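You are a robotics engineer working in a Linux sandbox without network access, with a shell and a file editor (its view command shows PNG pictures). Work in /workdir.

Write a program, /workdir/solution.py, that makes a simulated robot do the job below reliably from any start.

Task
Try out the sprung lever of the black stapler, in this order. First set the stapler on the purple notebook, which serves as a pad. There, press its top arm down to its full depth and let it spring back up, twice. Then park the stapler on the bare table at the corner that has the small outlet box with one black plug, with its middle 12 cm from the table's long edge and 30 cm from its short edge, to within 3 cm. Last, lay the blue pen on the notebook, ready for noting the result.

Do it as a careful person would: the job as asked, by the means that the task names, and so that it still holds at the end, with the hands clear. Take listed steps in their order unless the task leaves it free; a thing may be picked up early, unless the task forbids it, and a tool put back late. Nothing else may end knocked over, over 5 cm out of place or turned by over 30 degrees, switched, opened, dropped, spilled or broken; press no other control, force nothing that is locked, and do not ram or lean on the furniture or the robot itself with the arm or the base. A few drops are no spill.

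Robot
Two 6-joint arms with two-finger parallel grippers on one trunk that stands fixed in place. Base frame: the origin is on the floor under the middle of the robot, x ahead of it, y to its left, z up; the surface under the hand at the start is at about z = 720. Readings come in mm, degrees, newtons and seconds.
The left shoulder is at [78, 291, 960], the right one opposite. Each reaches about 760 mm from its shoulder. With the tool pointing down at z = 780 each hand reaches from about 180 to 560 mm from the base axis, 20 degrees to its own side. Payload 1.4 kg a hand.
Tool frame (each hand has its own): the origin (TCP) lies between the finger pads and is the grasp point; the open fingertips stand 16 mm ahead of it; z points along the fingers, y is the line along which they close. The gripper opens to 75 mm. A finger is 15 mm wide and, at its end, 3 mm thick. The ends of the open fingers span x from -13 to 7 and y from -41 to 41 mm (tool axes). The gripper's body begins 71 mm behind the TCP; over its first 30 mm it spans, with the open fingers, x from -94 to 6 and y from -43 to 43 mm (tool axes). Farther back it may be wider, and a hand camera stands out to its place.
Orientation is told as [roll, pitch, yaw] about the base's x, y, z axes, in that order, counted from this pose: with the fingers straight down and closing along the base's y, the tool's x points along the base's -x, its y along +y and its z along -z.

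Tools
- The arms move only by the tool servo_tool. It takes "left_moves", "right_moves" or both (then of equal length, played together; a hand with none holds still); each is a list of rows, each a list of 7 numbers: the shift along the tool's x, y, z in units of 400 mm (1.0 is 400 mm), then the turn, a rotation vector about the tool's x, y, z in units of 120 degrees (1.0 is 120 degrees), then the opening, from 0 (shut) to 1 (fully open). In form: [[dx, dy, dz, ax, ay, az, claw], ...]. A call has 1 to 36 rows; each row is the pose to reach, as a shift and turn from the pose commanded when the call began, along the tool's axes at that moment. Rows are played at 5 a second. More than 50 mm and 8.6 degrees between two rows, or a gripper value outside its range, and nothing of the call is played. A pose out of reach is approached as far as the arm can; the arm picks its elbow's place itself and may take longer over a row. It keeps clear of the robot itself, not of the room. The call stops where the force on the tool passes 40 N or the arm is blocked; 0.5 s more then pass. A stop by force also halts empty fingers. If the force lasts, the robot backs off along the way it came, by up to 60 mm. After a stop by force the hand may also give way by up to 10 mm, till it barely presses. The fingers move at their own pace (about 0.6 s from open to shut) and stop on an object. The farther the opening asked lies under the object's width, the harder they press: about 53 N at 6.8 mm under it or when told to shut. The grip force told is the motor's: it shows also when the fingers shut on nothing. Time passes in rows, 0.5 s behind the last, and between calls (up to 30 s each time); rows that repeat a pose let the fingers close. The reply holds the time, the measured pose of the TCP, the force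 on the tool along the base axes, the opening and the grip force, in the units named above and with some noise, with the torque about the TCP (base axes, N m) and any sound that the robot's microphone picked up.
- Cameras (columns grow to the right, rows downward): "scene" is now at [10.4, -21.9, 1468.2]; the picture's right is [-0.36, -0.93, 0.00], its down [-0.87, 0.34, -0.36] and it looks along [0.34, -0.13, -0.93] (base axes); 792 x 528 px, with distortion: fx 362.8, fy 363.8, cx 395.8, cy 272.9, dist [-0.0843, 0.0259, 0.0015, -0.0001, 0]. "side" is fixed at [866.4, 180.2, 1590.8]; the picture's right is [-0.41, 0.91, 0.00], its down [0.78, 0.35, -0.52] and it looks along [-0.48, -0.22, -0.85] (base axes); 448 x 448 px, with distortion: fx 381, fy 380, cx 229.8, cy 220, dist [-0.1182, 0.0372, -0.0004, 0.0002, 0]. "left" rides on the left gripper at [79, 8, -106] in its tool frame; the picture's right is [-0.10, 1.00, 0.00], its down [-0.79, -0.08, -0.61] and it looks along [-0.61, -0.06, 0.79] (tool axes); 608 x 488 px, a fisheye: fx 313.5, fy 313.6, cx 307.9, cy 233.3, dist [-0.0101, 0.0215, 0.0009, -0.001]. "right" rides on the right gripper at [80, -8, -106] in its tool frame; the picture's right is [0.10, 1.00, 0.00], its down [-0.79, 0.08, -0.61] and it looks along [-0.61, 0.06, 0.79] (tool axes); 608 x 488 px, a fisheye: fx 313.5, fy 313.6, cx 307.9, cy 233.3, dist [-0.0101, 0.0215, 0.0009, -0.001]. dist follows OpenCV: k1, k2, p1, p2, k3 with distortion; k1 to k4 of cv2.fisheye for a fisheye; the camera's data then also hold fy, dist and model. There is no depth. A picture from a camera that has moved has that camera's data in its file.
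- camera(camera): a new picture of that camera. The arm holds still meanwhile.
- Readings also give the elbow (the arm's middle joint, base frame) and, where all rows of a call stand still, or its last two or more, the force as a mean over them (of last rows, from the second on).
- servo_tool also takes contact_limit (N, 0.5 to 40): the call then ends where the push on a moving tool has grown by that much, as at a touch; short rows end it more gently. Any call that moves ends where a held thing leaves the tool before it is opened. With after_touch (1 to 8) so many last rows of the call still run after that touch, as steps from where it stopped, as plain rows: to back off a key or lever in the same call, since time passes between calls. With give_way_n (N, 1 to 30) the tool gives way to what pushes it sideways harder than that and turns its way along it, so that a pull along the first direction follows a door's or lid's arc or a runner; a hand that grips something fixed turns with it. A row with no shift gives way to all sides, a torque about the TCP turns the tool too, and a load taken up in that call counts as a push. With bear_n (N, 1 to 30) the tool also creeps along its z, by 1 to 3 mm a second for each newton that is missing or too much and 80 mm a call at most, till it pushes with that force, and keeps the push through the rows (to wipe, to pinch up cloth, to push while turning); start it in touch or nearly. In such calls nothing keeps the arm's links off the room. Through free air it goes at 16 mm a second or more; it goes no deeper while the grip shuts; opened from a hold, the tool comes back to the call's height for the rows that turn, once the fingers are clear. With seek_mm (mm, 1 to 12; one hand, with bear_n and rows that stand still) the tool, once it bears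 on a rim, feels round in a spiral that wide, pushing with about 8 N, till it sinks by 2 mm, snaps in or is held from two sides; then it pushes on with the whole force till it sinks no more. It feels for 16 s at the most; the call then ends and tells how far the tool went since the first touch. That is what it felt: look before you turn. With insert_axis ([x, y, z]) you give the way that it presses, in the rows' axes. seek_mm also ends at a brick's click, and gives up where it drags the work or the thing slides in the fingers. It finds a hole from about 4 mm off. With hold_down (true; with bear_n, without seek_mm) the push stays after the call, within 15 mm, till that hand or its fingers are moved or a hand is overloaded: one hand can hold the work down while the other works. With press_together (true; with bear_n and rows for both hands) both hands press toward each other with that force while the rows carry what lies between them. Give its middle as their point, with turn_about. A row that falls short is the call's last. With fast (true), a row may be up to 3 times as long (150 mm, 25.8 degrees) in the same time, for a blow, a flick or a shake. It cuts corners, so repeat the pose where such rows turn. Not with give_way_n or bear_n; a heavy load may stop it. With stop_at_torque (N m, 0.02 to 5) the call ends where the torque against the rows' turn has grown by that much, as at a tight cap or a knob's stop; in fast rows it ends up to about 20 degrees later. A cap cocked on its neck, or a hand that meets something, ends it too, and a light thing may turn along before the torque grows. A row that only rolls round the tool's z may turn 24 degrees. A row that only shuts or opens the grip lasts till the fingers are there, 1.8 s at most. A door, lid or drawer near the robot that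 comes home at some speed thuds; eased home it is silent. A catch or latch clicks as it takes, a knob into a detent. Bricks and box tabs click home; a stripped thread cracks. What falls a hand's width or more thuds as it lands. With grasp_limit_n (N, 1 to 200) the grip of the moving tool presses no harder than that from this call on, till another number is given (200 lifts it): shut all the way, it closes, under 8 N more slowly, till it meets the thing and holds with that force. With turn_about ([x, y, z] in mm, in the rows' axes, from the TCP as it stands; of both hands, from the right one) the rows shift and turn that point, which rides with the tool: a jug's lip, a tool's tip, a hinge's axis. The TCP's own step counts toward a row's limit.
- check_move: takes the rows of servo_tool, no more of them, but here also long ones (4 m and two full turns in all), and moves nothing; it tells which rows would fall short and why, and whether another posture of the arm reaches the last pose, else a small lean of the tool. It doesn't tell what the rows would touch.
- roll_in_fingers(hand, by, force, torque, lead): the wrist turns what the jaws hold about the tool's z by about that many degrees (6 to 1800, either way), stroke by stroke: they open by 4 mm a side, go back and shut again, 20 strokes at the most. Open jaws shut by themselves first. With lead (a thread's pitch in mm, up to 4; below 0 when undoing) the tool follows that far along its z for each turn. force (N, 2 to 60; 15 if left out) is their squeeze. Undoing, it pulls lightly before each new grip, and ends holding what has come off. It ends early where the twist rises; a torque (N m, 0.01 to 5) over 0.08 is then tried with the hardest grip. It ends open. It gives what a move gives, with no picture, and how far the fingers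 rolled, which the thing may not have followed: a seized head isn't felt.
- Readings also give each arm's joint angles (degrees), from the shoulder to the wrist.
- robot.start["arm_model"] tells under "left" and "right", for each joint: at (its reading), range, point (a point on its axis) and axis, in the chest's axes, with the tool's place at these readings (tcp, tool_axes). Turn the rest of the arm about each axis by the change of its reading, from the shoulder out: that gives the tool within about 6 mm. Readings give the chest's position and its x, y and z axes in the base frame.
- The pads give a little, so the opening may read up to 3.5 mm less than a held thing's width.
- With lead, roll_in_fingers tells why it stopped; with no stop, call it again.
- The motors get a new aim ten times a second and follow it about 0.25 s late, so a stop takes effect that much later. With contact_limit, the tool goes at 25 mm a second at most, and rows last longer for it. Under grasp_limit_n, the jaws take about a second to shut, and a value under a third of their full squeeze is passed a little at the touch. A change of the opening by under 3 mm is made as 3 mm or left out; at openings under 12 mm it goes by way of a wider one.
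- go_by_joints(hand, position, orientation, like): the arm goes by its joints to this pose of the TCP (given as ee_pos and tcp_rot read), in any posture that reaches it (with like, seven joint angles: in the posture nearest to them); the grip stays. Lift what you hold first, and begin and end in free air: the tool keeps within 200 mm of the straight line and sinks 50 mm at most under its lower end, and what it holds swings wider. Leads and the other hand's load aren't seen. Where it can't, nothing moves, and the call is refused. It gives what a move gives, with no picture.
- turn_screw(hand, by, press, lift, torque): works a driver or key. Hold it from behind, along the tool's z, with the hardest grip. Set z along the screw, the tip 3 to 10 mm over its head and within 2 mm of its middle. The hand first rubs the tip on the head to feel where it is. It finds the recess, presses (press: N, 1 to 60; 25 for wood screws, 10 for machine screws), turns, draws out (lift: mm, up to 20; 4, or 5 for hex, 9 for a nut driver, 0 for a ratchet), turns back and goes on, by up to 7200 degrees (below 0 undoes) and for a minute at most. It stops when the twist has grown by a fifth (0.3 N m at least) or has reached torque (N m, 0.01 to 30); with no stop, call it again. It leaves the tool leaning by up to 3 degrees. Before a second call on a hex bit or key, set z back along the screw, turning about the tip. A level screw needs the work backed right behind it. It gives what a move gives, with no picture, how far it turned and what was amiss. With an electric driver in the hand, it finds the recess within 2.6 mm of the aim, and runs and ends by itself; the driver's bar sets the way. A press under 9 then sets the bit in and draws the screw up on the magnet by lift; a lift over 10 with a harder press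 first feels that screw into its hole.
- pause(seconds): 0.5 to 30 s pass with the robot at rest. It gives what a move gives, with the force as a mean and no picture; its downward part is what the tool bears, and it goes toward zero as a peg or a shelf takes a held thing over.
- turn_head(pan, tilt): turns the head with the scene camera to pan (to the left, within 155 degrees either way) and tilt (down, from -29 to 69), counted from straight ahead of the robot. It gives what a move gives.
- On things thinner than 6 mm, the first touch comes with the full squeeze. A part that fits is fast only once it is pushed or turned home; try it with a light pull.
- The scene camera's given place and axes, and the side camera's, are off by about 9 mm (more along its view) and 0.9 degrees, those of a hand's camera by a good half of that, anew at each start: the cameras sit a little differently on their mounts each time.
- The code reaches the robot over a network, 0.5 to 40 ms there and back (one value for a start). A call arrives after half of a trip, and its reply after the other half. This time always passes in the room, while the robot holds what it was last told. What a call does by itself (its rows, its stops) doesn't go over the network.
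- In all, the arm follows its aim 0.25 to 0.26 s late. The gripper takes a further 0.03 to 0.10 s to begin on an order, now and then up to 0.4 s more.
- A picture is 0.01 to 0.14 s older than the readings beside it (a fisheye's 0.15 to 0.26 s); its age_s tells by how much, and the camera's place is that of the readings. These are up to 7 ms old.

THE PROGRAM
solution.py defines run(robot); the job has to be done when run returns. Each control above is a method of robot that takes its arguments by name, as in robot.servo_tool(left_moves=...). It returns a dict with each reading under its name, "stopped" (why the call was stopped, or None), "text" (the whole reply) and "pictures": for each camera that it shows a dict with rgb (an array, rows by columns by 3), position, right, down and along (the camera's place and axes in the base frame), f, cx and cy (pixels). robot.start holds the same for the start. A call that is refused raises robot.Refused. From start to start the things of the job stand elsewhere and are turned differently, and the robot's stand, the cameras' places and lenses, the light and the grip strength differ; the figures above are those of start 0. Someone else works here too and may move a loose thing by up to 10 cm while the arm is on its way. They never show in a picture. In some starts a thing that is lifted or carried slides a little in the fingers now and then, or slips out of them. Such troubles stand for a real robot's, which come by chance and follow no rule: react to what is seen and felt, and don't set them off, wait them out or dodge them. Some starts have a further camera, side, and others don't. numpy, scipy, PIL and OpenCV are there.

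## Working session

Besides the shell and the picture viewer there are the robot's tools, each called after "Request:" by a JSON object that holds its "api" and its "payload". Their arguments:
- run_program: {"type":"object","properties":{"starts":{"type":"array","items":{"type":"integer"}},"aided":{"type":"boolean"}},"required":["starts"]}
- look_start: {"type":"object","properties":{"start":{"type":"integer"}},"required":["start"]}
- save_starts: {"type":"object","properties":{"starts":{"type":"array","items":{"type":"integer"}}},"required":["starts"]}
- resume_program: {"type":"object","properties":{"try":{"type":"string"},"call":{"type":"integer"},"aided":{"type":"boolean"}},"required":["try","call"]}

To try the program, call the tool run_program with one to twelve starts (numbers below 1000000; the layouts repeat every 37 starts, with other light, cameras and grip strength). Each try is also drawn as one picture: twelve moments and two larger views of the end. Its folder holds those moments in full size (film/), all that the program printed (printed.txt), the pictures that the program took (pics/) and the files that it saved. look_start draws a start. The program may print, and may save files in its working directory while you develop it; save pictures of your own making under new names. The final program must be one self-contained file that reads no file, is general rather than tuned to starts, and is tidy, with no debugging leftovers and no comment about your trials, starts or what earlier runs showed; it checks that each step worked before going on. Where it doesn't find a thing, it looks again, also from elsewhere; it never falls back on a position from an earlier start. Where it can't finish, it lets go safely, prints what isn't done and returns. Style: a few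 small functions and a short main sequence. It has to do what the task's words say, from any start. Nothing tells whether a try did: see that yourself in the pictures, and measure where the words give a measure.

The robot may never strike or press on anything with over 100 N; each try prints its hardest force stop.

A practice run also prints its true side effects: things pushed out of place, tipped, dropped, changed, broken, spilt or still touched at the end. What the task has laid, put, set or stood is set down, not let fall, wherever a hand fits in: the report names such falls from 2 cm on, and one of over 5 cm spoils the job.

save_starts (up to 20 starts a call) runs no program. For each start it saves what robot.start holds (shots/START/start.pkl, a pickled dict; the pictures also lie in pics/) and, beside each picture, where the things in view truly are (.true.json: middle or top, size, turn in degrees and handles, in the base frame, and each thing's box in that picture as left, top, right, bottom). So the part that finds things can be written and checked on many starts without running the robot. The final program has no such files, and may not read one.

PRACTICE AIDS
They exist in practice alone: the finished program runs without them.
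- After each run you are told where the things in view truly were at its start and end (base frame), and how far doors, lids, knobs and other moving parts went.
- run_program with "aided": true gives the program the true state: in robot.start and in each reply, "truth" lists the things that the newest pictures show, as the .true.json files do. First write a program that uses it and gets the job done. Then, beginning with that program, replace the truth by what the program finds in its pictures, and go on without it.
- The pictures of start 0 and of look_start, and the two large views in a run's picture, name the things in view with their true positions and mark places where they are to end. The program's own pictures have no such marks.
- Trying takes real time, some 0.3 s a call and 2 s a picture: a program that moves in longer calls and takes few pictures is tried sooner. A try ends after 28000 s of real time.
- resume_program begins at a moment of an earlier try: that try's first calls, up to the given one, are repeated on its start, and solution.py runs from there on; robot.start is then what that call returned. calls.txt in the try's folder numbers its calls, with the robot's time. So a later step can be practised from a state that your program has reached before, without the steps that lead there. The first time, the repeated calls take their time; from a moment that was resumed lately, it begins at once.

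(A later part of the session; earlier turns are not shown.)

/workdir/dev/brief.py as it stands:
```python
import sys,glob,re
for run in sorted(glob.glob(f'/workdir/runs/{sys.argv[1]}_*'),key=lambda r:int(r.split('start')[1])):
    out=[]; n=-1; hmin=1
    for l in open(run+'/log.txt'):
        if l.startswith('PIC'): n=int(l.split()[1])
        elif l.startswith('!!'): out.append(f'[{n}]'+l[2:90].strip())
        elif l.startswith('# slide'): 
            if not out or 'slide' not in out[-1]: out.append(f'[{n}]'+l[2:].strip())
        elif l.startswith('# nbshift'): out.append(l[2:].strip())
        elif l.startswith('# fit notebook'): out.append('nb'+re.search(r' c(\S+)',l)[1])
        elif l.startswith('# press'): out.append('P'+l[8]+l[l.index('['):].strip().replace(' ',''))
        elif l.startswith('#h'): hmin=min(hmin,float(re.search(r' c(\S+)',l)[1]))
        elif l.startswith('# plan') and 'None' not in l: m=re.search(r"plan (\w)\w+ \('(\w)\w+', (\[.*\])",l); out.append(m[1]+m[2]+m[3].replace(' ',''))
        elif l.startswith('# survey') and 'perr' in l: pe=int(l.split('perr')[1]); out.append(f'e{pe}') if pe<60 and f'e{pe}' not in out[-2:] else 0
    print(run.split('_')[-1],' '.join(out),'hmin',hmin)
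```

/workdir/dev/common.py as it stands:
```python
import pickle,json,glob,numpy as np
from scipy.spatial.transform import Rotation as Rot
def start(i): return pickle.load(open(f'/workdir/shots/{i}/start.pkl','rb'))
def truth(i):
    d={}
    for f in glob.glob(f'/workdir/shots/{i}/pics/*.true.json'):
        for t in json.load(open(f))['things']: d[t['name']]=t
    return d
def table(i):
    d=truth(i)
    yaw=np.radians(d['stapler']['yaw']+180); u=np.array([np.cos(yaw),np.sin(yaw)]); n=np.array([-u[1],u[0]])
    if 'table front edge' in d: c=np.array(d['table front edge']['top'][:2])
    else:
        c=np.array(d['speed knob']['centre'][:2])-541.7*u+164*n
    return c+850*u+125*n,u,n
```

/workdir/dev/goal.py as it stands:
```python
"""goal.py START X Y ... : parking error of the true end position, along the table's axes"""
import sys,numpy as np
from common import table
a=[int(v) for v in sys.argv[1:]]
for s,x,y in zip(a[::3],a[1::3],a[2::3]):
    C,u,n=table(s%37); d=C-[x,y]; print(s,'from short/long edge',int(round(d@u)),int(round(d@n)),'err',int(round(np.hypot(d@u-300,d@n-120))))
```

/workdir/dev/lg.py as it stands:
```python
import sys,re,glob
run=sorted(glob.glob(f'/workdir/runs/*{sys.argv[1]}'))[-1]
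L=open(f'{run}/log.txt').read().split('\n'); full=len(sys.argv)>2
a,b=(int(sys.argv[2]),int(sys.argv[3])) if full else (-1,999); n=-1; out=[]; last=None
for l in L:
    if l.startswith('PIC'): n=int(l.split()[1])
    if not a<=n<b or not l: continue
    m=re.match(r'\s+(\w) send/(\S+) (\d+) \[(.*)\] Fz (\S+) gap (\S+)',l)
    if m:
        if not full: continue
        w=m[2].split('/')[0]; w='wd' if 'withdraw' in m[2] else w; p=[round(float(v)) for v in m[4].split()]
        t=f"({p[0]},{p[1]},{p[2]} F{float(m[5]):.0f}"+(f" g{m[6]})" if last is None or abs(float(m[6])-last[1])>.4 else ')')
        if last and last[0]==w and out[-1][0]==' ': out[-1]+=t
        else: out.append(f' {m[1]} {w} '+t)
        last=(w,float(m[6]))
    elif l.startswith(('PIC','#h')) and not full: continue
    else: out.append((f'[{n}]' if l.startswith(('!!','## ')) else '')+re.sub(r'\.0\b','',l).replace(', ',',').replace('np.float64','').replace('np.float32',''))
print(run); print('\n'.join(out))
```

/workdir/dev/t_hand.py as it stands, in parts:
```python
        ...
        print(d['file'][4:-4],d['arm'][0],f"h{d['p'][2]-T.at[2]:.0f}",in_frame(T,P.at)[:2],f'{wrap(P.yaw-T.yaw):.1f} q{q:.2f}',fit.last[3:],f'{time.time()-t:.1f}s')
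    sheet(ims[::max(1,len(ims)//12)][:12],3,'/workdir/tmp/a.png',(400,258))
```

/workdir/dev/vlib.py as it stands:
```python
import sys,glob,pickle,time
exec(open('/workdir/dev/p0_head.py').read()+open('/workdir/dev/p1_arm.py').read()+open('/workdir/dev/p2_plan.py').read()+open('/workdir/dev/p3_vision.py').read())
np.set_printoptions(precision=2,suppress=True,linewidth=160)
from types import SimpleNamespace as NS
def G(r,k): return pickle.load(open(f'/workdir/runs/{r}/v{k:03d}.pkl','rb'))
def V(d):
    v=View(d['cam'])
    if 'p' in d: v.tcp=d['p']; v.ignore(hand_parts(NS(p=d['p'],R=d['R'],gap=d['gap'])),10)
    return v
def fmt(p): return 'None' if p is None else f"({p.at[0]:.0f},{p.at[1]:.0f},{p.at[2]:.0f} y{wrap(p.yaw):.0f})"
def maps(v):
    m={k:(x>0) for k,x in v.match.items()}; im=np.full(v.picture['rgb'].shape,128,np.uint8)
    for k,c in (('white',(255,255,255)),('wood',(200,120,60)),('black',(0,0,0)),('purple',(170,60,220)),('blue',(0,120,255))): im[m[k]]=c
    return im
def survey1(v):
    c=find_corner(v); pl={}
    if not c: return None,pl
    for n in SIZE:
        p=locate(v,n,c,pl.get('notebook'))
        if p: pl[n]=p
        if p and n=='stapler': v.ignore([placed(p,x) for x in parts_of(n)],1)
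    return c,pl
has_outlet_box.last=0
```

Request:
{"api": "run_program", "payload": {"starts": [25,26,0,46,48,60,54,58]}}

```text
start 25: the program ran to its end; ended at 412 s after 302 calls; force stops 0; side effects: none; picture: runs/022_start25/film.png
truly, at the start (base frame, mm): stapler middle [493.0, 77.0, 736.0], turned -135.0 degrees; notebook middle [349.0, -199.0, 726.0], turned 98.0 degrees; stapler arm middle [492.0, 76.0, 761.0], turned to -0.0 degrees (shut 0.0, open 9.0); table front edge top [202.0, -357.0, 720.0], turned -135.0 degrees; pen middle [694.0, 195.0, 725.0], turned -142.0 degrees; test probe middle [526.0, -257.0, 726.0], turned -135.0 degrees; printed wheel middle [615.0, -194.0, 760.0], turned to 0.0 degrees (shut 0.0, open 360.0); long link middle [408.0, -436.0, 728.0], turned -127.0 degrees; motor test rig middle [666.0, -143.0, 751.0], turned -135.0 degrees; red meter lead middle [477.0, -428.0, 726.0]; speed knob middle [701.0, -90.0, 752.0], turned to 0.0 degrees (shut 0.0, open 270.0); USB cable middle [625.0, -312.0, 735.0]
truly, at the end (base frame, mm): stapler middle [588.0, 35.0, 736.0], turned -142.0 degrees; notebook middle [349.0, -199.0, 726.0], turned 98.0 degrees; stapler arm middle [587.0, 34.0, 761.0], turned to -0.0 degrees (shut 0.0, open 9.0); table front edge top [202.0, -357.0, 720.0], turned -135.0 degrees; pen middle [344.0, -183.0, 738.0], turned 131.0 degrees; short link middle [281.0, -551.0, 728.0], turned -155.0 degrees; insulated screwdriver middle [255.0, -514.0, 726.0], turned 135.0 degrees; circuit board middle [163.0, -643.0, 726.0], turned -130.0 degrees; long link middle [408.0, -436.0, 728.0], turned -127.0 degrees; enter key middle [444.0, -678.0, 739.0], slid to -0.0 (shut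 0.0, open 2.0); cross screwdriver middle [212.0, -750.0, 735.0], turned -131.0 degrees; red meter lead middle [477.0, -428.0, 726.0]; space bar middle [535.0, -562.0, 739.0], slid to -0.0 (shut 0.0, open 2.0); laptop middle [529.0, -601.0, 729.0], turned -142.0 degrees; solder dispenser middle [290.0, -806.0, 729.0], turned 145.0 degrees; laptop lid middle [621.0, -721.0, 847.0], turned to 112.1 degrees (shut 0.0, open 130.0)
truly, parts that move: stapler arm turns from 0 (shut) to 9 (open) degrees: -0 at the start, -0 to 9 on the way, -0 at the end; printed wheel turns from 0 (shut) to 360 (open) degrees: 0 at the start, 0 to 0 on the way, 0 at the end; speed knob turns from 0 (shut) to 270 (open) degrees: 0 at the start, 0 to 0 on the way, 0 at the end; enter key slides from 0 (shut) to 2 (open) mm: -0 at the start, -0 to -0 on the way, -0 at the end; space bar slides from 0 (shut) to 2 (open) mm: -0 at the start, -0 to -0 on the way, -0 at the end; laptop lid turns from 0 (shut) to 130 (open) degrees: 112.1 at the start, 112.1 to 112.1 on the way, 112.1 at the end; test button slides from 0 (shut) to 2 (open) mm: -0 at the start, -0 to -0 on the way, -0 at the end; direction switch turns from -25 (shut) to 25 (open) degrees: -0 at the start, -0 to -0 on the way, -0 at the end
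Trouble with the step 'lay the pen on the notebook': the left hand did not get where it was sent
Trouble with the step 'lay the pen on the notebook': the fingers did not close on the pen
Done.

start 26: the program ran to its end; ended at 320 s after 238 calls; force stops 0; side effects: none; picture: runs/022_start26/film.png
truly, at the start (base frame, mm): stapler middle [445.0, -34.0, 736.0], turned -135.0 degrees; notebook middle [262.0, -189.0, 726.0], turned 116.0 degrees; stapler arm middle [444.0, -35.0, 761.0], turned to -0.0 degrees (shut 0.0, open 9.0); table front edge top [95.0, -322.0, 720.0], turned -135.0 degrees; pen middle [603.0, 170.0, 725.0], turned -175.0 degrees; test probe middle [420.0, -222.0, 726.0], turned -135.0 degrees; printed wheel middle [509.0, -158.0, 760.0], turned to 0.0 degrees (shut 0.0, open 360.0); USB cable middle [519.0, -277.0, 735.0]; long link middle [302.0, -401.0, 728.0], turned -127.0 degrees; motor test rig middle [560.0, -107.0, 751.0], turned -135.0 degrees; red meter lead middle [371.0, -392.0, 726.0]; USB plug middle [601.0, -173.0, 752.0], turned -141.0 degrees; speed knob middle [595.0, -54.0, 752.0], turned to 0.0 degrees (shut 0.0, open 270.0); meter dial middle [562.0, -344.0, 755.0], turned to 0.0 degrees (shut 0.0, open 270.0); black meter lead middle [622.0, -141.0, 732.0]; wire connector middle [672.0, -290.0, 881.0], turned -147.0 degrees
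truly, at the end (base frame, mm): stapler middle [474.0, 72.0, 736.0], turned -71.0 degrees; notebook middle [263.0, -189.0, 726.0], turned 116.0 degrees; stapler arm middle [475.0, 70.0, 761.0], turned to -0.0 degrees (shut 0.0, open 9.0); table front edge top [95.0, -322.0, 720.0], turned -135.0 degrees; pen middle [276.0, -167.0, 739.0], turned 58.0 degrees; enter key middle [338.0, -642.0, 739.0], slid to -0.0 (shut 0.0, open 2.0); short link middle [175.0, -516.0, 728.0], turned -155.0 degrees; space bar middle [429.0, -527.0, 739.0], slid to -0.0 (shut 0.0, open 2.0); laptop middle [423.0, -565.0, 729.0], turned -142.0 degrees; insulated screwdriver middle [149.0, -478.0, 726.0], turned 135.0 degrees; long link middle [302.0, -401.0, 728.0], turned -127.0 degrees; laptop lid middle [514.0, -685.0, 847.0], turned to 112.1 degrees (shut 0.0, open 130.0); red meter lead middle [371.0, -392.0, 726.0]; cross screwdriver middle [106.0, -714.0, 735.0], turned -131.0 degrees; circuit board middle [57.0, -608.0, 726.0], turned -130.0 degrees; solder dispenser middle [184.0, -770.0, 729.0], turned 145.0 degrees
truly, parts that move: stapler arm turns from 0 (shut) to 9 (open) degrees: -0 at the start, -0 to 9 on the way, -0 at the end; printed wheel turns from 0 (shut) to 360 (open) degrees: 0 at the start, 0 to 0 on the way, 0 at the end; speed knob turns from 0 (shut) to 270 (open) degrees: 0 at the start, 0 to 0 on the way, 0 at the end; meter dial turns from 0 (shut) to 270 (open) degrees: 0 at the start, 0 to 0 on the way, 0 at the end; enter key slides from 0 (shut) to 2 (open) mm: -0 at the start, -0 to -0 on the way, -0 at the end; space bar slides from 0 (shut) to 2 (open) mm: -0 at the start, -0 to -0 on the way, -0 at the end; laptop lid turns from 0 (shut) to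 130 (open) degrees: 112.1 at the start, 112.1 to 112.1 on the way, 112.1 at the end; laptop power key slides from 0 (shut) to 2 (open) mm: -0 at the start, -0 to -0 on the way, -0 at the end
Done.

start 0: the program ran to its end; ended at 328 s after 256 calls; force stops 0; side effects: none; picture: runs/022_start0/film.png
truly, at the start (base frame, mm): stapler middle [637.0, -5.0, 736.0], turned -135.0 degrees; notebook middle [322.0, -165.0, 726.0], turned 124.0 degrees; stapler arm middle [636.0, -6.0, 761.0], turned to -0.0 degrees (shut 0.0, open 9.0); table front edge top [202.0, -357.0, 720.0], turned -135.0 degrees; pen middle [708.0, 161.0, 725.0], turned 175.0 degrees; test probe middle [526.0, -257.0, 726.0], turned -135.0 degrees; printed wheel middle [615.0, -194.0, 760.0], turned to 0.0 degrees (shut 0.0, open 360.0); long link middle [408.0, -436.0, 728.0], turned -127.0 degrees; red meter lead middle [477.0, -428.0, 726.0]; USB cable middle [625.0, -312.0, 735.0]; motor test rig middle [666.0, -143.0, 751.0], turned -135.0 degrees; insulated screwdriver middle [255.0, -514.0, 726.0], turned 135.0 degrees; USB plug middle [707.0, -209.0, 752.0], turned -141.0 degrees; speed knob middle [701.0, -90.0, 752.0], turned to 0.0 degrees (shut 0.0, open 270.0); meter dial middle [668.0, -379.0, 755.0], turned to 0.0 degrees (shut 0.0, open 270.0); short link middle [281.0, -551.0, 728.0], turned -155.0 degrees
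truly, at the end (base frame, mm): stapler middle [587.0, 34.0, 736.0], turned -139.0 degrees; notebook middle [323.0, -165.0, 726.0], turned 124.0 degrees; stapler arm middle [586.0, 33.0, 761.0], turned to -0.0 degrees (shut 0.0, open 9.0); table front edge top [202.0, -357.0, 720.0], turned -135.0 degrees; pen middle [321.0, -162.0, 739.0], turned 71.0 degrees; short link middle [281.0, -551.0, 728.0], turned -155.0 degrees; insulated screwdriver middle [255.0, -514.0, 726.0], turned 135.0 degrees; long link middle [408.0, -436.0, 728.0], turned -127.0 degrees; circuit board middle [163.0, -643.0, 726.0], turned -130.0 degrees; enter key middle [444.0, -678.0, 739.0], slid to -0.0 (shut 0.0, open 2.0); red meter lead middle [477.0, -428.0, 726.0]; cross screwdriver middle [212.0, -750.0, 735.0], turned -131.0 degrees; space bar middle [535.0, -562.0, 739.0], slid to -0.0 (shut 0.0, open 2.0); laptop middle [529.0, -601.0, 729.0], turned -142.0 degrees; solder dispenser middle [290.0, -806.0, 729.0], turned 145.0 degrees; laptop lid middle [621.0, -721.0, 847.0], turned to 112.1 degrees (shut 0.0, open 130.0)
truly, parts that move: stapler arm turns from 0 (shut) to 9 (open) degrees: -0 at the start, -0 to 9 on the way, -0 at the end; printed wheel turns from 0 (shut) to 360 (open) degrees: 0 at the start, 0 to 0 on the way, 0 at the end; speed knob turns from 0 (shut) to 270 (open) degrees: 0 at the start, 0 to 0 on the way, 0 at the end; meter dial turns from 0 (shut) to 270 (open) degrees: 0 at the start, 0 to 0 on the way, 0 at the end; enter key slides from 0 (shut) to 2 (open) mm: -0 at the start, -0 to -0 on the way, -0 at the end; space bar slides from 0 (shut) to 2 (open) mm: -0 at the start, -0 to -0 on the way, -0 at the end; laptop lid turns from 0 (shut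) to 130 (open) degrees: 112.1 at the start, 112.1 to 112.1 on the way, 112.1 at the end; direction switch turns from -25 (shut) to 25 (open) degrees: -0 at the start, -0 to -0 on the way, -0 at the end
Done.

start 46: the program ran to its end; ended at 325 s after 229 calls; force stops 0; side effects: none; picture: runs/022_start46/film.png
truly, at the start (base frame, mm): stapler middle [483.0, 97.0, 736.0], turned -135.0 degrees; notebook middle [352.0, -116.0, 726.0], turned -24.0 degrees; stapler arm middle [482.0, 96.0, 761.0], turned to -0.0 degrees (shut 0.0, open 9.0); table front edge top [166.0, -322.0, 720.0], turned -135.0 degrees; pen middle [510.0, 187.0, 725.0], turned 47.0 degrees; test probe middle [491.0, -222.0, 726.0], turned -135.0 degrees; printed wheel middle [580.0, -158.0, 760.0], turned to 0.0 degrees (shut 0.0, open 360.0); long link middle [373.0, -401.0, 728.0], turned -127.0 degrees; motor test rig middle [631.0, -107.0, 751.0], turned -135.0 degrees; speed knob middle [665.0, -54.0, 752.0], turned to 0.0 degrees (shut 0.0, open 270.0)
truly, at the end (base frame, mm): stapler middle [556.0, 63.0, 736.0], turned -134.0 degrees; notebook middle [352.0, -116.0, 726.0], turned -24.0 degrees; stapler arm middle [555.0, 62.0, 761.0], turned to -0.0 degrees (shut 0.0, open 9.0); table front edge top [166.0, -322.0, 720.0], turned -135.0 degrees; pen middle [357.0, -114.0, 738.0], turned 14.0 degrees; short link middle [246.0, -516.0, 728.0], turned -155.0 degrees; insulated screwdriver middle [220.0, -478.0, 726.0], turned 135.0 degrees; long link middle [373.0, -401.0, 728.0], turned -127.0 degrees; enter key middle [409.0, -642.0, 739.0], slid to -0.0 (shut 0.0, open 2.0); circuit board middle [127.0, -608.0, 726.0], turned -130.0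 degrees; red meter lead middle [442.0, -392.0, 726.0]; space bar middle [500.0, -527.0, 739.0], slid to -0.0 (shut 0.0, open 2.0); cross screwdriver middle [177.0, -714.0, 735.0], turned -131.0 degrees; laptop middle [493.0, -565.0, 729.0], turned -142.0 degrees; solder dispenser middle [255.0, -770.0, 729.0], turned 145.0 degrees; laptop lid middle [585.0, -685.0, 847.0], turned to 112.1 degrees (shut 0.0, open 130.0)
truly, parts that move: stapler arm turns from 0 (shut) to 9 (open) degrees: -0 at the start, -0 to 9 on the way, -0 at the end; printed wheel turns from 0 (shut) to 360 (open) degrees: 0 at the start, 0 to 0 on the way, 0 at the end; speed knob turns from 0 (shut) to 270 (open) degrees: 0 at the start, 0 to 0 on the way, 0 at the end; enter key slides from 0 (shut) to 2 (open) mm: -0 at the start, -0 to -0 on the way, -0 at the end; space bar slides from 0 (shut) to 2 (open) mm: -0 at the start, -0 to -0 on the way, -0 at the end; laptop lid turns from 0 (shut) to 130 (open) degrees: 112.1 at the start, 112.1 to 112.1 on the way, 112.1 at the end; direction switch turns from -25 (shut) to 25 (open) degrees: -0 at the start, -0 to -0 on the way, -0 at the end; test button slides from 0 (shut) to 2 (open) mm: -0 at the start, -0 to -0 on the way, -0 at the end
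Trouble with the step 'set the stapler on the notebook': the hand does not see the stapler where it was
Done.

start 48: the program ran to its end; ended at 331 s after 256 calls; force stops 0; side effects: none; picture: runs/022_start48/film.png
truly, at the start (base frame, mm): stapler middle [508.0, -55.0, 736.0], turned -135.0 degrees; notebook middle [317.0, -250.0, 726.0], turned 83.0 degrees; stapler arm middle [507.0, -56.0, 761.0], turned to -0.0 degrees (shut 0.0, open 9.0); table front edge top [166.0, -392.0, 720.0], turned -135.0 degrees; pen middle [745.0, 151.0, 725.0], turned 177.0 degrees; test probe middle [491.0, -293.0, 726.0], turned -135.0 degrees; printed wheel middle [580.0, -229.0, 760.0], turned to 0.0 degrees (shut 0.0, open 360.0); long link middle [373.0, -472.0, 728.0], turned -127.0 degrees; red meter lead middle [442.0, -463.0, 726.0]; USB cable middle [590.0, -347.0, 735.0]; motor test rig middle [631.0, -178.0, 751.0], turned -135.0 degrees; USB plug middle [672.0, -244.0, 752.0], turned -141.0 degrees; speed knob middle [665.0, -125.0, 752.0], turned to 0.0 degrees (shut 0.0, open 270.0); meter dial middle [633.0, -414.0, 755.0], turned to 0.0 degrees (shut 0.0, open 270.0); insulated screwdriver middle [220.0, -549.0, 726.0], turned 135.0 degrees; black meter lead middle [693.0, -212.0, 732.0]
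truly, at the end (base frame, mm): stapler middle [550.0, -4.0, 736.0], turned -149.0 degrees; notebook middle [318.0, -250.0, 726.0], turned 83.0 degrees; stapler arm middle [549.0, -5.0, 761.0], turned to -0.0 degrees (shut 0.0, open 9.0); table front edge top [166.0, -392.0, 720.0], turned -135.0 degrees; pen middle [328.0, -234.0, 737.0], turned 108.0 degrees; insulated screwdriver middle [220.0, -549.0, 726.0], turned 135.0 degrees; short link middle [246.0, -587.0, 728.0], turned -155.0 degrees; long link middle [373.0, -472.0, 728.0], turned -127.0 degrees; red meter lead middle [442.0, -463.0, 726.0]; space bar middle [500.0, -598.0, 739.0], slid to -0.0 (shut 0.0, open 2.0); enter key middle [409.0, -713.0, 739.0], slid to -0.0 (shut 0.0, open 2.0); circuit board middle [127.0, -679.0, 726.0], turned -130.0 degrees; laptop middle [493.0, -636.0, 729.0], turned -142.0 degrees; cross screwdriver middle [177.0, -785.0, 735.0], turned -131.0 degrees; laptop lid middle [585.0, -756.0, 847.0], turned to 112.1 degrees (shut 0.0, open 130.0); test probe middle [491.0, -293.0, 726.0], turned -135.0 degrees
truly, parts that move: stapler arm turns from 0 (shut) to 9 (open) degrees: -0 at the start, -0 to 9 on the way, -0 at the end; printed wheel turns from 0 (shut) to 360 (open) degrees: 0 at the start, 0 to 0 on the way, 0 at the end; speed knob turns from 0 (shut) to 270 (open) degrees: 0 at the start, 0 to 0 on the way, 0 at the end; meter dial turns from 0 (shut) to 270 (open) degrees: 0 at the start, 0 to 0 on the way, 0 at the end; space bar slides from 0 (shut) to 2 (open) mm: -0 at the start, -0 to -0 on the way, -0 at the end; enter key slides from 0 (shut) to 2 (open) mm: -0 at the start, -0 to -0 on the way, -0 at the end; laptop lid turns from 0 (shut) to 130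 (open) degrees: 112.1 at the start, 112.1 to 112.1 on the way, 112.1 at the end; direction switch turns from -25 (shut) to 25 (open) degrees: -0 at the start, -0 to -0 on the way, -0 at the end
Done.

start 60: the program ran to its end; ended at 582 s after 356 calls; force stops 1, the hardest at 40 N; side effects: pen on the floor; picture: runs/022_start60/film.png
truly, at the start (base frame, mm): stapler middle [556.0, -29.0, 736.0], turned -135.0 degrees; notebook middle [293.0, -195.0, 726.0], turned 33.0 degrees; stapler arm middle [555.0, -30.0, 761.0], turned to -0.0 degrees (shut 0.0, open 9.0); table front edge top [131.0, -357.0, 720.0], turned -135.0 degrees; pen middle [703.0, 201.0, 725.0], turned -100.0 degrees; test probe middle [456.0, -257.0, 726.0], turned -135.0 degrees; printed wheel middle [545.0, -194.0, 760.0], turned to 0.0 degrees (shut 0.0, open 360.0); motor test rig middle [595.0, -143.0, 751.0], turned -135.0 degrees; speed knob middle [630.0, -90.0, 752.0], turned to 0.0 degrees (shut 0.0, open 270.0); USB cable middle [554.0, -312.0, 735.0]; long link middle [337.0, -436.0, 728.0], turned -127.0 degrees; USB plug middle [637.0, -209.0, 752.0], turned -141.0 degrees; red meter lead middle [406.0, -428.0, 726.0]; black meter lead middle [657.0, -176.0, 732.0]; meter dial middle [597.0, -379.0, 755.0], turned to 0.0 degrees (shut 0.0, open 270.0); wire connector middle [707.0, -325.0, 881.0], turned -147.0 degrees
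truly, at the end (base frame, mm): stapler middle [512.0, 41.0, 736.0], turned -83.0 degrees; notebook middle [293.0, -195.0, 726.0], turned 33.0 degrees; stapler arm middle [512.0, 40.0, 761.0], turned to -0.0 degrees (shut 0.0, open 9.0); table front edge top [131.0, -357.0, 720.0], turned -135.0 degrees; pen middle [1015.0, 489.0, 4.0], turned -106.0 degrees; short link middle [210.0, -551.0, 728.0], turned -155.0 degrees; insulated screwdriver middle [185.0, -514.0, 726.0], turned 135.0 degrees; long link middle [337.0, -436.0, 728.0], turned -127.0 degrees; red meter lead middle [406.0, -428.0, 726.0]; space bar middle [464.0, -562.0, 739.0], slid to -0.0 (shut 0.0, open 2.0); enter key middle [373.0, -678.0, 739.0], slid to -0.0 (shut 0.0, open 2.0); laptop middle [458.0, -601.0, 729.0], turned -142.0 degrees; circuit board middle [92.0, -643.0, 726.0], turned -130.0 degrees; laptop lid middle [550.0, -721.0, 847.0], turned to 112.1 degrees (shut 0.0, open 130.0); cross screwdriver middle [141.0, -750.0, 735.0], turned -131.0 degrees; solder dispenser middle [219.0, -806.0, 729.0], turned 145.0 degrees
truly, parts that move: stapler arm turns from 0 (shut) to 9 (open) degrees: -0 at the start, -0 to 9 on the way, -0 at the end; printed wheel turns from 0 (shut) to 360 (open) degrees: 0 at the start, 0 to 0 on the way, 0 at the end; speed knob turns from 0 (shut) to 270 (open) degrees: 0 at the start, 0 to 0 on the way, 0 at the end; meter dial turns from 0 (shut) to 270 (open) degrees: 0 at the start, 0 to 0 on the way, 0 at the end; space bar slides from 0 (shut) to 2 (open) mm: -0 at the start, -0 to -0 on the way, -0 at the end; enter key slides from 0 (shut) to 2 (open) mm: -0 at the start, -0 to -0 on the way, -0 at the end; laptop lid turns from 0 (shut) to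 130 (open) degrees: 112.1 at the start, 112.1 to 112.1 on the way, 112.1 at the end; direction switch turns from -25 (shut) to 25 (open) degrees: -0 at the start, -0 to -0 on the way, -0 at the end
Trouble with the step 'lay the pen on the notebook': the fingers did not close on the pen
Trouble with the step 'lay the pen on the notebook': the fingers did not close on the pen
Trouble with the step 'lay the pen on the notebook': the fingers did not close on the pen
Trouble with the step 'lay the pen on the notebook': the pen has moved
Trouble with the step 'lay the pen on the notebook': the fingers did not close on the pen
Trouble with the step 'lay the pen on the notebook': it slipped out of the fingers
Trouble with the step 'lay the pen on the notebook': the pen was not found
Trouble with the step 'lay the pen on the notebook': the pen was not found
Not done: lay the pen on the notebook

start 54: the program ran to its end; ended at 292 s after 224 calls; force stops 0; side effects: none; picture: runs/022_start54/film.png
truly, at the start (base frame, mm): stapler middle [471.0, -3.0, 736.0], turned -135.0 degrees; notebook middle [298.0, -173.0, 726.0], turned -46.0 degrees; stapler arm middle [470.0, -4.0, 761.0], turned to -0.0 degrees (shut 0.0, open 9.0); table front edge top [96.0, -392.0, 720.0], turned -135.0 degrees; pen middle [568.0, 151.0, 725.0], turned -22.0 degrees; printed wheel middle [509.0, -229.0, 760.0], turned to 0.0 degrees (shut 0.0, open 360.0); test probe middle [420.0, -293.0, 726.0], turned -135.0 degrees; motor test rig middle [560.0, -178.0, 751.0], turned -135.0 degrees; speed knob middle [595.0, -125.0, 752.0], turned to 0.0 degrees (shut 0.0, open 270.0); direction switch middle [611.0, -151.0, 756.0], turned to -0.0 degrees (shut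 -25.0, open 25.0); USB cable middle [519.0, -347.0, 735.0]; USB plug middle [601.0, -244.0, 752.0], turned -141.0 degrees; black meter lead middle [622.0, -212.0, 732.0]; long link middle [302.0, -472.0, 728.0], turned -127.0 degrees; power supply cord middle [708.0, 3.0, 735.0]; red meter lead middle [371.0, -463.0, 726.0]
truly, at the end (base frame, mm): stapler middle [483.0, 12.0, 736.0], turned -130.0 degrees; notebook middle [298.0, -174.0, 726.0], turned -47.0 degrees; stapler arm middle [482.0, 11.0, 761.0], turned to -0.0 degrees (shut 0.0, open 9.0); table front edge top [96.0, -392.0, 720.0], turned -135.0 degrees; pen middle [304.0, -148.0, 737.0], turned -107.0 degrees; long link middle [302.0, -472.0, 728.0], turned -127.0 degrees; short link middle [175.0, -587.0, 728.0], turned -155.0 degrees; insulated screwdriver middle [149.0, -549.0, 726.0], turned 135.0 degrees; red meter lead middle [371.0, -463.0, 726.0]; space bar middle [429.0, -598.0, 739.0], slid to -0.0 (shut 0.0, open 2.0); enter key middle [338.0, -713.0, 739.0], slid to -0.0 (shut 0.0, open 2.0); laptop middle [423.0, -636.0, 729.0], turned -142.0 degrees; laptop lid middle [515.0, -756.0, 847.0], turned to 112.1 degrees (shut 0.0, open 130.0); circuit board middle [57.0, -679.0, 726.0], turned -130.0 degrees; test probe middle [420.0, -293.0, 726.0], turned -135.0 degrees; meter dial middle [562.0, -414.0, 755.0], turned to 0.0 degrees (shut 0.0, open 270.0)
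truly, parts that move: stapler arm turns from 0 (shut) to 9 (open) degrees: -0 at the start, -0 to 9 on the way, -0 at the end; printed wheel turns from 0 (shut) to 360 (open) degrees: 0 at the start, 0 to 0 on the way, 0 at the end; speed knob turns from 0 (shut) to 270 (open) degrees: 0 at the start, 0 to 0 on the way, 0 at the end; direction switch turns from -25 (shut) to 25 (open) degrees: -0 at the start, -0 to -0 on the way, -0 at the end; space bar slides from 0 (shut) to 2 (open) mm: -0 at the start, -0 to -0 on the way, -0 at the end; enter key slides from 0 (shut) to 2 (open) mm: -0 at the start, -0 to -0 on the way, -0 at the end; laptop lid turns from 0 (shut) to 130 (open) degrees: 112.1 at the start, 112.1 to 112.1 on the way, 112.1 at the end; meter dial turns from 0 (shut) to 270 (open) degrees: 0 at the start, 0 to 0 on the way, 0 at the end
Done.

start 58: the program ran to its end; ended at 328 s after 243 calls; force stops 0; side effects: none; picture: runs/022_start58/film.png
truly, at the start (base frame, mm): stapler middle [602.0, -11.0, 736.0], turned -135.0 degrees; notebook middle [324.0, -144.0, 726.0], turned 67.0 degrees; stapler arm middle [601.0, -12.0, 761.0], turned to -0.0 degrees (shut 0.0, open 9.0); table front edge top [166.0, -322.0, 720.0], turned -135.0 degrees; pen middle [634.0, 216.0, 725.0], turned -21.0 degrees; test probe middle [491.0, -222.0, 726.0], turned -135.0 degrees; printed wheel middle [580.0, -158.0, 760.0], turned to 0.0 degrees (shut 0.0, open 360.0); long link middle [373.0, -401.0, 728.0], turned -127.0 degrees; motor test rig middle [631.0, -107.0, 751.0], turned -135.0 degrees; USB cable middle [590.0, -277.0, 735.0]; red meter lead middle [442.0, -392.0, 726.0]; speed knob middle [665.0, -54.0, 752.0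], turned to 0.0 degrees (shut 0.0, open 270.0); USB plug middle [672.0, -173.0, 752.0], turned -141.0 degrees; insulated screwdriver middle [220.0, -478.0, 726.0], turned 135.0 degrees; black meter lead middle [693.0, -141.0, 732.0]; meter dial middle [633.0, -344.0, 755.0], turned to 0.0 degrees (shut 0.0, open 270.0)
truly, at the end (base frame, mm): stapler middle [545.0, 69.0, 736.0], turned 140.0 degrees; notebook middle [324.0, -144.0, 726.0], turned 67.0 degrees; stapler arm middle [544.0, 70.0, 761.0], turned to -0.0 degrees (shut 0.0, open 9.0); table front edge top [166.0, -322.0, 720.0], turned -135.0 degrees; pen middle [334.0, -133.0, 738.0], turned -27.0 degrees; short link middle [246.0, -516.0, 728.0], turned -155.0 degrees; insulated screwdriver middle [220.0, -478.0, 726.0], turned 135.0 degrees; enter key middle [409.0, -642.0, 739.0], slid to -0.0 (shut 0.0, open 2.0); long link middle [373.0, -401.0, 728.0], turned -127.0 degrees; circuit board middle [127.0, -608.0, 726.0], turned -130.0 degrees; cross screwdriver middle [177.0, -714.0, 735.0], turned -131.0 degrees; space bar middle [500.0, -527.0, 739.0], slid to -0.0 (shut 0.0, open 2.0); red meter lead middle [442.0, -392.0, 726.0]; laptop middle [493.0, -565.0, 729.0], turned -142.0 degrees; solder dispenser middle [254.0, -770.0, 729.0], turned 145.0 degrees; laptop lid middle [585.0, -685.0, 847.0], turned to 112.1 degrees (shut 0.0, open 130.0)
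truly, parts that move: stapler arm turns from 0 (shut) to 9 (open) degrees: -0 at the start, -0 to 9 on the way, -0 at the end; printed wheel turns from 0 (shut) to 360 (open) degrees: 0 at the start, 0 to 0 on the way, 0 at the end; speed knob turns from 0 (shut) to 270 (open) degrees: 0 at the start, 0 to 0 on the way, 0 at the end; meter dial turns from 0 (shut) to 270 (open) degrees: 0 at the start, 0 to 0 on the way, 0 at the end; enter key slides from 0 (shut) to 2 (open) mm: -0 at the start, -0 to -0 on the way, -0 at the end; space bar slides from 0 (shut) to 2 (open) mm: -0 at the start, -0 to -0 on the way, -0 at the end; laptop lid turns from 0 (shut) to 130 (open) degrees: 112.1 at the start, 112.1 to 112.1 on the way, 112.1 at the end; laptop power key slides from 0 (shut) to 2 (open) mm: -0 at the start, -0 to -0 on the way, -0 at the end
Done.
```

```bash
cd /workdir/dev && python3 brief.py 022 | cut -c1-700; python3 goal.py 25 588 35 26 474 72 0 587 34 46 556 63 48 550 -4 60 512 41 54 483 12 58 545 69; N=$(python3 lg.py 022_start60 | grep -m1 'STEP lay' | sed 's/\[\([0-9]*\)\].*/\1/'); python3 lg.py 022_start60 $N 80 | grep -v '^PIC\|^ l wd\|^ l swing\|STEP' | sed 's/# survey.*pen(/# survey pen(/; s/park \[.*bias/bias/' | cut -c1-330
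```

```text
start0 sr[0,41,0,-18] nb0.45 Pr[0,18,0,0] sr[0,36,0,-5] e5 pl[180,45,0,18] nb0.51 e5 hmin 0.57
start25 sr[180,31,0,8] nb0.46 Pr[0,18,0,0] sr[180,36,0,-5] e6 pl[168,41,-7,18] [49]pick_up the left hand did not get where it was sent e6 pl[156,45,-7,18] [53]pick_up the fingers did not close on the pen e6 pl[144,49,0,18] nb0.70 e6 hmin 0.48
start26 sr[0,18,0,8] nb0.43 Pr[0,10,0,18] sl[180,31,0,8] e4 pl[168,31,0,0] nb0.56 e4 hmin 0.53
start46 sr[180,31,0,8] [5]first_look the hand does not see the stapler where it was e58 sr[0,31,0,-5] nb0.46 Pr[0,18,0,0] sr[0,36,0,-5] e10 pl[0,25,0,0] nb0.53 e10 hmin 0.65
start48 sr[0,25,0,8] nb0.37 Pr[0,10,0,18] sr[20,25,0,8] e5 pl[168,49,0,36] nb0.76 e5 hmin 0.45
start54 e7 sr[0,25,0,8] nb0.35 Pr[0,10,0,0] sr[0,18,0,8] e13 pl[0,31,0,0] nb0.61 e13 hmin 0.47
start58 sr[180,36,0,8] nb0.46 Pr[180,10,0,0] sl[180,25,0,-18] e5 pl[0,31,0,0] nb0.50 e5 hmin 0.51
start60 sr[0,31,0,-5] nb0.43 Pr[0,18,0,0] sl[180,31,0,8] e5 pl[132,49,-7,0] [48]pick_up the fingers did not close on the pen e5 pl[60,49,7,0] [52]pick_up the fingers did not close on the pen e5 pl[48,45,14,0] [56]pick_up the fingers did not close on the pen e5 pl[60,49,0,0] [60]next_look the pen has moved e5 pl[60,49,7,0] [64]pick_up the fingers did not close on the pen e5 pl[36,49,14,-18] [68]send it slipped out of the fingers e5 [78]due_step the pen was not found [88]due_step the pen was not found hmin 0.53
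25 from short/long edge 300 121 err 1
26 from short/long edge 303 114 err 7
0 from short/long edge 301 121 err 1
46 from short/long edge 302 129 err 9
48 from short/long edge 304 122 err 5
60 from short/long edge 299 113 err 7
54 from short/long edge 290 114 err 12
58 from short/long edge 306 117 err 7
/workdir/runs/022_start60
# survey pen(709,207,720 y-103)[0.48,0.24] bias [0. 0.] [0. 0.] [192. 378.] o1 perr 5
# plan pen ('left',[132,49,-7,0],'(296,-191,733 y108)',86)
 l move (662,182,808 F-0)
# fit pen (709,207,720 y-103)->(718,209,720 y-101) s1774 c0.83 [ 0.9  0.5 -1.2]
# fit pen (709,207,720 y77)->(720,246,720 y80) s1017 c0.60 [0.2 0.1 1.4]
 l move (720,210,764 F2)(715,209,761 F-2)(721,208,768 F-3)
# fit pen (718,209,719 y-101)->(712,205,719 y-101) s4550 c0.81 [0.7 0.2 3.5]
 l move (709,205,757 F-3 g60.1)(711,207,763 F-1)
 l sink (714,206,765 F0)(717,205,767 F2)(718,204,765 F1)(718,204,764 F3)
# fit pen (712,205,722 y-101)->(712,204,722 y-102) s4354 c0.80 [ 0.8 -0.3  0.7]
 l fingers (716,204,757 F1 g0.0)(716,205,758 F0 g23.9)
[48]!! pick_up the fingers did not close on the pen
# survey pen(709,207,720 y-103)[0.48,0.23] bias [9.1 1.6] [0. 0.] [192. 378.] o1 perr 5
# plan pen ('left',[60,49,7,0],'(296,-192,733 y-84)',86)
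 l move (680,246,808 F1)
# fit pen (718,209,720 y-103)->(710,189,720 y-101) s1302 c0.80 [ 0.1  0.3 -3.1]
# fit pen (718,209,720 y77)->(721,227,720 y76) s604 c0.56 [ 1.8  1.9 -9. ]
 l move (712,190,764 F1)(710,190,762 F2)
# fit pen (710,189,718 y-101)->(708,192,718 y-99) s3629 c0.80 [-0.5  0.2  1.8]
 l move (704,192,753 F-2 g65.1)(710,192,767 F-2)(711,192,768 F2)
 l sink (710,192,764 F3)(709,192,760 F1)(708,193,757 F2)(709,192,757 F2)(708,192,752 F1)(710,192,752 F3)(711,192,752 F2)(712,192,752 F2)(713,191,752 F3)(716,191,752 F3)
# fit pen (708,192,720 y-99)->(711,193,720 y-96) s3618 c0.71 [-0.5  1.5  1. ]
 l fingers (715,191,750 F2 g0.0)(716,192,750 F2 g23.9)
[52]!! pick_up the fingers did not close on the pen
# survey pen(718,218,720 y-90)[0.62,0.23] bias [  1.9 -18. ] [0. 0.] [192. 378.] o1 perr 5
# plan pen ('left',[48,45,14,0],'(296,-192,733 y-84)',86)
 l move (678,238,808 F1)
# fit pen (720,200,720 y-90)->(720,205,720 y-88) s1854 c0.91 [-1.  -0.1 -1.6]
# fit pen (720,200,720 y90)->(728,246,720 y87) s1048 c0.64 [ 2.4 -0.3 -7.7]
 l move (723,204,765 F1)(718,205,756 F-1)
# fit pen (720,205,719 y-88)->(718,204,719 y-89) s3988 c0.84 [-0.4  0.2  2.8]
 l move (719,206,764 F-1 g60.1)
 l sink (719,205,763 F0)(720,205,763 F2)(720,205,762 F3)(719,205,757 F2)(721,205,757 F2)(722,205,756 F2)(723,204,756 F1)
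# fit pen (718,204,721 y-89)->(717,205,721 y-88) s4088 c0.81 [-1.   0.5  0.1]
 l fingers (723,204,754 F1 g0.0)(722,204,754 F1 g23.9)
[56]!! pick_up the fingers did not close on the pen
# survey pen(718,219,720 y-90)[0.61,0.24] bias [  2.6 -13.1] [0. 0.] [192. 378.] o1 perr 5
# plan pen ('left',[60,49,0,0],'(296,-192,733 y-84)',86)
 l move (674,234,806 F2)
# fit pen (720,206,720 y-90)->(732,207,720 y-91) s1634 c0.85 [ 1.7 -0.4 -5.1]
# fit pen (720,206,720 y90)->(740,248,720 y85) s1038 c0.64 [ 3.4 -0.6 -8.6]
 l move (726,211,772 F1)(729,210,765 F1)
# fit pen (732,207,717 y-91)->(727,206,717 y-92) s3630 c0.84 [ 2.  -1.4  1.4]
 l move (726,205,761 F2 g65.1)
 l sink (728,205,761 F1)(723,205,744 F-3)(724,205,744 F-1)
# fit pen (727,206,719 y-92)->(702,227,719 y-89) s3724 c0.50 [-3.3 -0.1  8.1]
[60]!! next_look the pen has moved
# survey pen(718,219,720 y-90)[0.61,0.23] bias [ 14.  -11.5] [0. 0.] [192. 378.] o1 perr 5
# plan pen ('left',[60,49,7,0],'(296,-192,733 y-84)',86)
 l move (683,235,805 F1)
# fit pen (732,207,720 y-90)->(730,206,720 y-89) s1755 c0.85 [ 1.1 -0.8 -3.9]
# fit pen (732,207,720 y90)->(740,247,720 y86) s1072 c0.64 [ 3.7 -0.8 -9.4]
 l move (733,207,765 F1)(727,206,756 F-0)(729,207,758 F-3)
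# fit pen (730,206,718 y-89)->(726,208,718 y-90) s3766 c0.79 [ 1.1 -1.4  3.7]
 l move (727,208,768 F-2 g65.1)(727,208,765 F1)(727,208,765 F2)
 l sink (728,207,762 F1)(728,208,759 F-1)(728,208,758 F1)(728,208,756 F3)(727,208,753 F2)(728,208,753 F2)(730,208,753 F2)(731,208,753 F3)
# fit pen (726,208,721 y-90)->(722,210,721 y-84) s3034 c0.63 [-1.5  0.1  0.6]
 l fingers (727,209,744 F2 g0.0)(727,208,745 F0 g23.9)
[64]!! pick_up the fingers did not close on the pen
# survey pen(717,221,720 y-86)[0.6,0.24] bias [ 12.2 -12.9] [0. 0.] [192. 378.] o1 perr 5
# plan pen ('left',[36,49,14,-18],'(297,-192,733 y-84)',86)
 l move (695,270,808 F0)
# fit pen (729,209,720 y-86)->(716,209,720 y-84) s1344 c0.87 [-2.1 -0.4  3. ]
# fit pen (729,209,720 y94)->(732,239,720 y91) s619 c0.57 [  3.8  -2.1 -14.7]
 l move (714,226,766 F1)
# fit pen (716,209,720 y-84)->(716,207,720 y-85) s2685 c0.84 [-0.5 -0.1  1. ]
 l move (714,226,762 F2 g54.6)
 l sink (717,226,761 F1)(717,226,761 F1)(716,226,756 F1)(715,226,754 F1)(715,225,751 F2)(715,225,747 F2)(715,225,746 F2)(716,225,746 F3)(716,224,746 F4)(716,224,746 F4)
# fit pen (716,207,721 y-85)->(716,207,721 y-86) s2480 c0.63 [-0.4 -0.2  0.1]
 l fingers (720,224,745 F2 g6.3)
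[68]!! send it slipped out of the fingers
 l move (725,226,757 F0 g0.0)
# fit pen (654,-108,720 y130)->(675,-140,720 y126) s32 c0.18 [-2.4 -1.5  7.9]
# fit pen (654,-108,720 y-50)->(662,-124,720 y-52) s38 c0.16 [ 0.2 -0.4  6.2]
# fit pen (636,-216,720 y20)->(664,-216,720 y27) s-15 c0.18 [-0.3 -0.2 -1.6]
# fit pen (636,-216,720 y-160)->(662,-202,720 y-173) s16 c0.12 [-5.6  1.6 -5.2]
# fit pen (528,90,720 y140)->(530,70,720 y128) s-10 c0.08 [ 1.  -1.   0.2]
# fit pen (528,90,720 y-40)->(533,66,720 y-52) s-11 c0.08 [ 1.1 -1.   0.4]
 r swing (380,-268,1005 F-2)
 r wd (294,-534,999 F1)
# fit pen (696,-192,720 y30)->(739,-168,720 y33) s44 c0.34 [ 1.8 -2.3  3.4]
# fit pen (696,-192,720 y-150)->(742,-172,720 y-149) s9 c0.33 [ 3.7 -4.5  0.2]
# fit pen (945,-87,720 y10)->(956,-83,720 y8) s-4 c0.00 [-2.1  8.3  9.8]
# fit pen (945,-87,720 y-170)->(958,-84,720 y-170) s-4 c0.00 [-2.7  7.9  7.9]
# fit pen (678,-498,720 y150)->(699,-470,720 y146) s-7 c0.05 [-2.7  4.1  2.6]
# fit pen (678,-498,720 y-30)->(699,-469,720 y-34) s-7 c0.04 [-2.9  3.9  2.4]
# fit pen (654,-111,720 y140)->(689,-143,720 y142) s26 c0.19 [-3.2 -2.7  6.5]
# fit pen (654,-111,720 y-40)->(679,-128,720 y-32) s27 c0.18 [-0.5 -1.   3.1]
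# fit pen (636,-219,720 y20)->(668,-220,720 y23) s-9 c0.25 [-0.1 -0.5 -4.5]
# fit pen (636,-219,720 y-160)->(662,-232,720 y-174) s-14 c0.20 [ 0.8 -3.4 -4.5]
# fit pen (531,96,720 y160)->(532,69,720 y156) s5 c0.05 [3.5 0.8 2.5]
# fit pen (531,96,720 y-20)->(538,65,720 y-22) s-10 c0.06 [4.  1.6 2.9]
 r swing (310,-88,1003 F0)
 r wd (292,-530,1005 F2)
# fit pen (684,-180,720 y30)->(727,-162,720 y28) s49 c0.35 [ 1.9 -2.3  1.8]
# fit pen (684,-180,720 y-150)->(729,-174,720 y-157) s11 c0.32 [ 3.1 -4.7 -1.8]
# fit pen (669,-78,720 y20)->(669,-69,720 y18) s52 c0.09 [-0.6  3.   5.4]
# fit pen (669,-78,720 y-160)->(655,-76,720 y-163) s80 c0.15 [0.5 0.3 3.8]
# fit pen (504,6,720 y100)->(500,34,720 y98) s21 c0.09 [-5.8  1.4  6. ]
# fit pen (504,6,720 y-80)->(503,14,720 y-80) s-1 c0.15 [-1.2  0.   0.5]
# survey notebook(297,-192,720 y124)[0.88] stapler(517,41,720 y95)[0.79,0.31] bias [ -0.6 -12. ] [0. 0.] [192. 378.] o1 perr 5
[78]!! due_step the pen was not found
```

```bash
cd /workdir/dev && python3 - <<'E'
import sys; sys.path.insert(0,'/workdir/dev')
from vlib import *
ims=[]
for k in (46,48,52,56,60,64,66,68):
    d=G('022_start60',k); im=d['cam']['rgb'].copy(); cv2.putText(im,str(k),(20,40),0,1.2,(255,255,0),2); ims.append(im[:400,60:560])
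cv2.imwrite('/tmp/a.png',cv2.resize(np.vstack([np.hstack(ims[:4]),np.hstack(ims[4:])]),None,fx=.8,fy=.8,interpolation=cv2.INTER_AREA)[...,::-1])
E
grep -n "stopped\|force" ../runs/022_start60/calls.txt | head -3; grep -n 'was stopped\|!! send' ../runs/022_start60/log.txt; tail -n +290 ../runs/022_start60/calls.txt | head -3
```

```text
404:!! send it slipped out of the fingers
290 428.3 s camera
291 439.3 s servo_tool
292 441.3 s servo_tool
```

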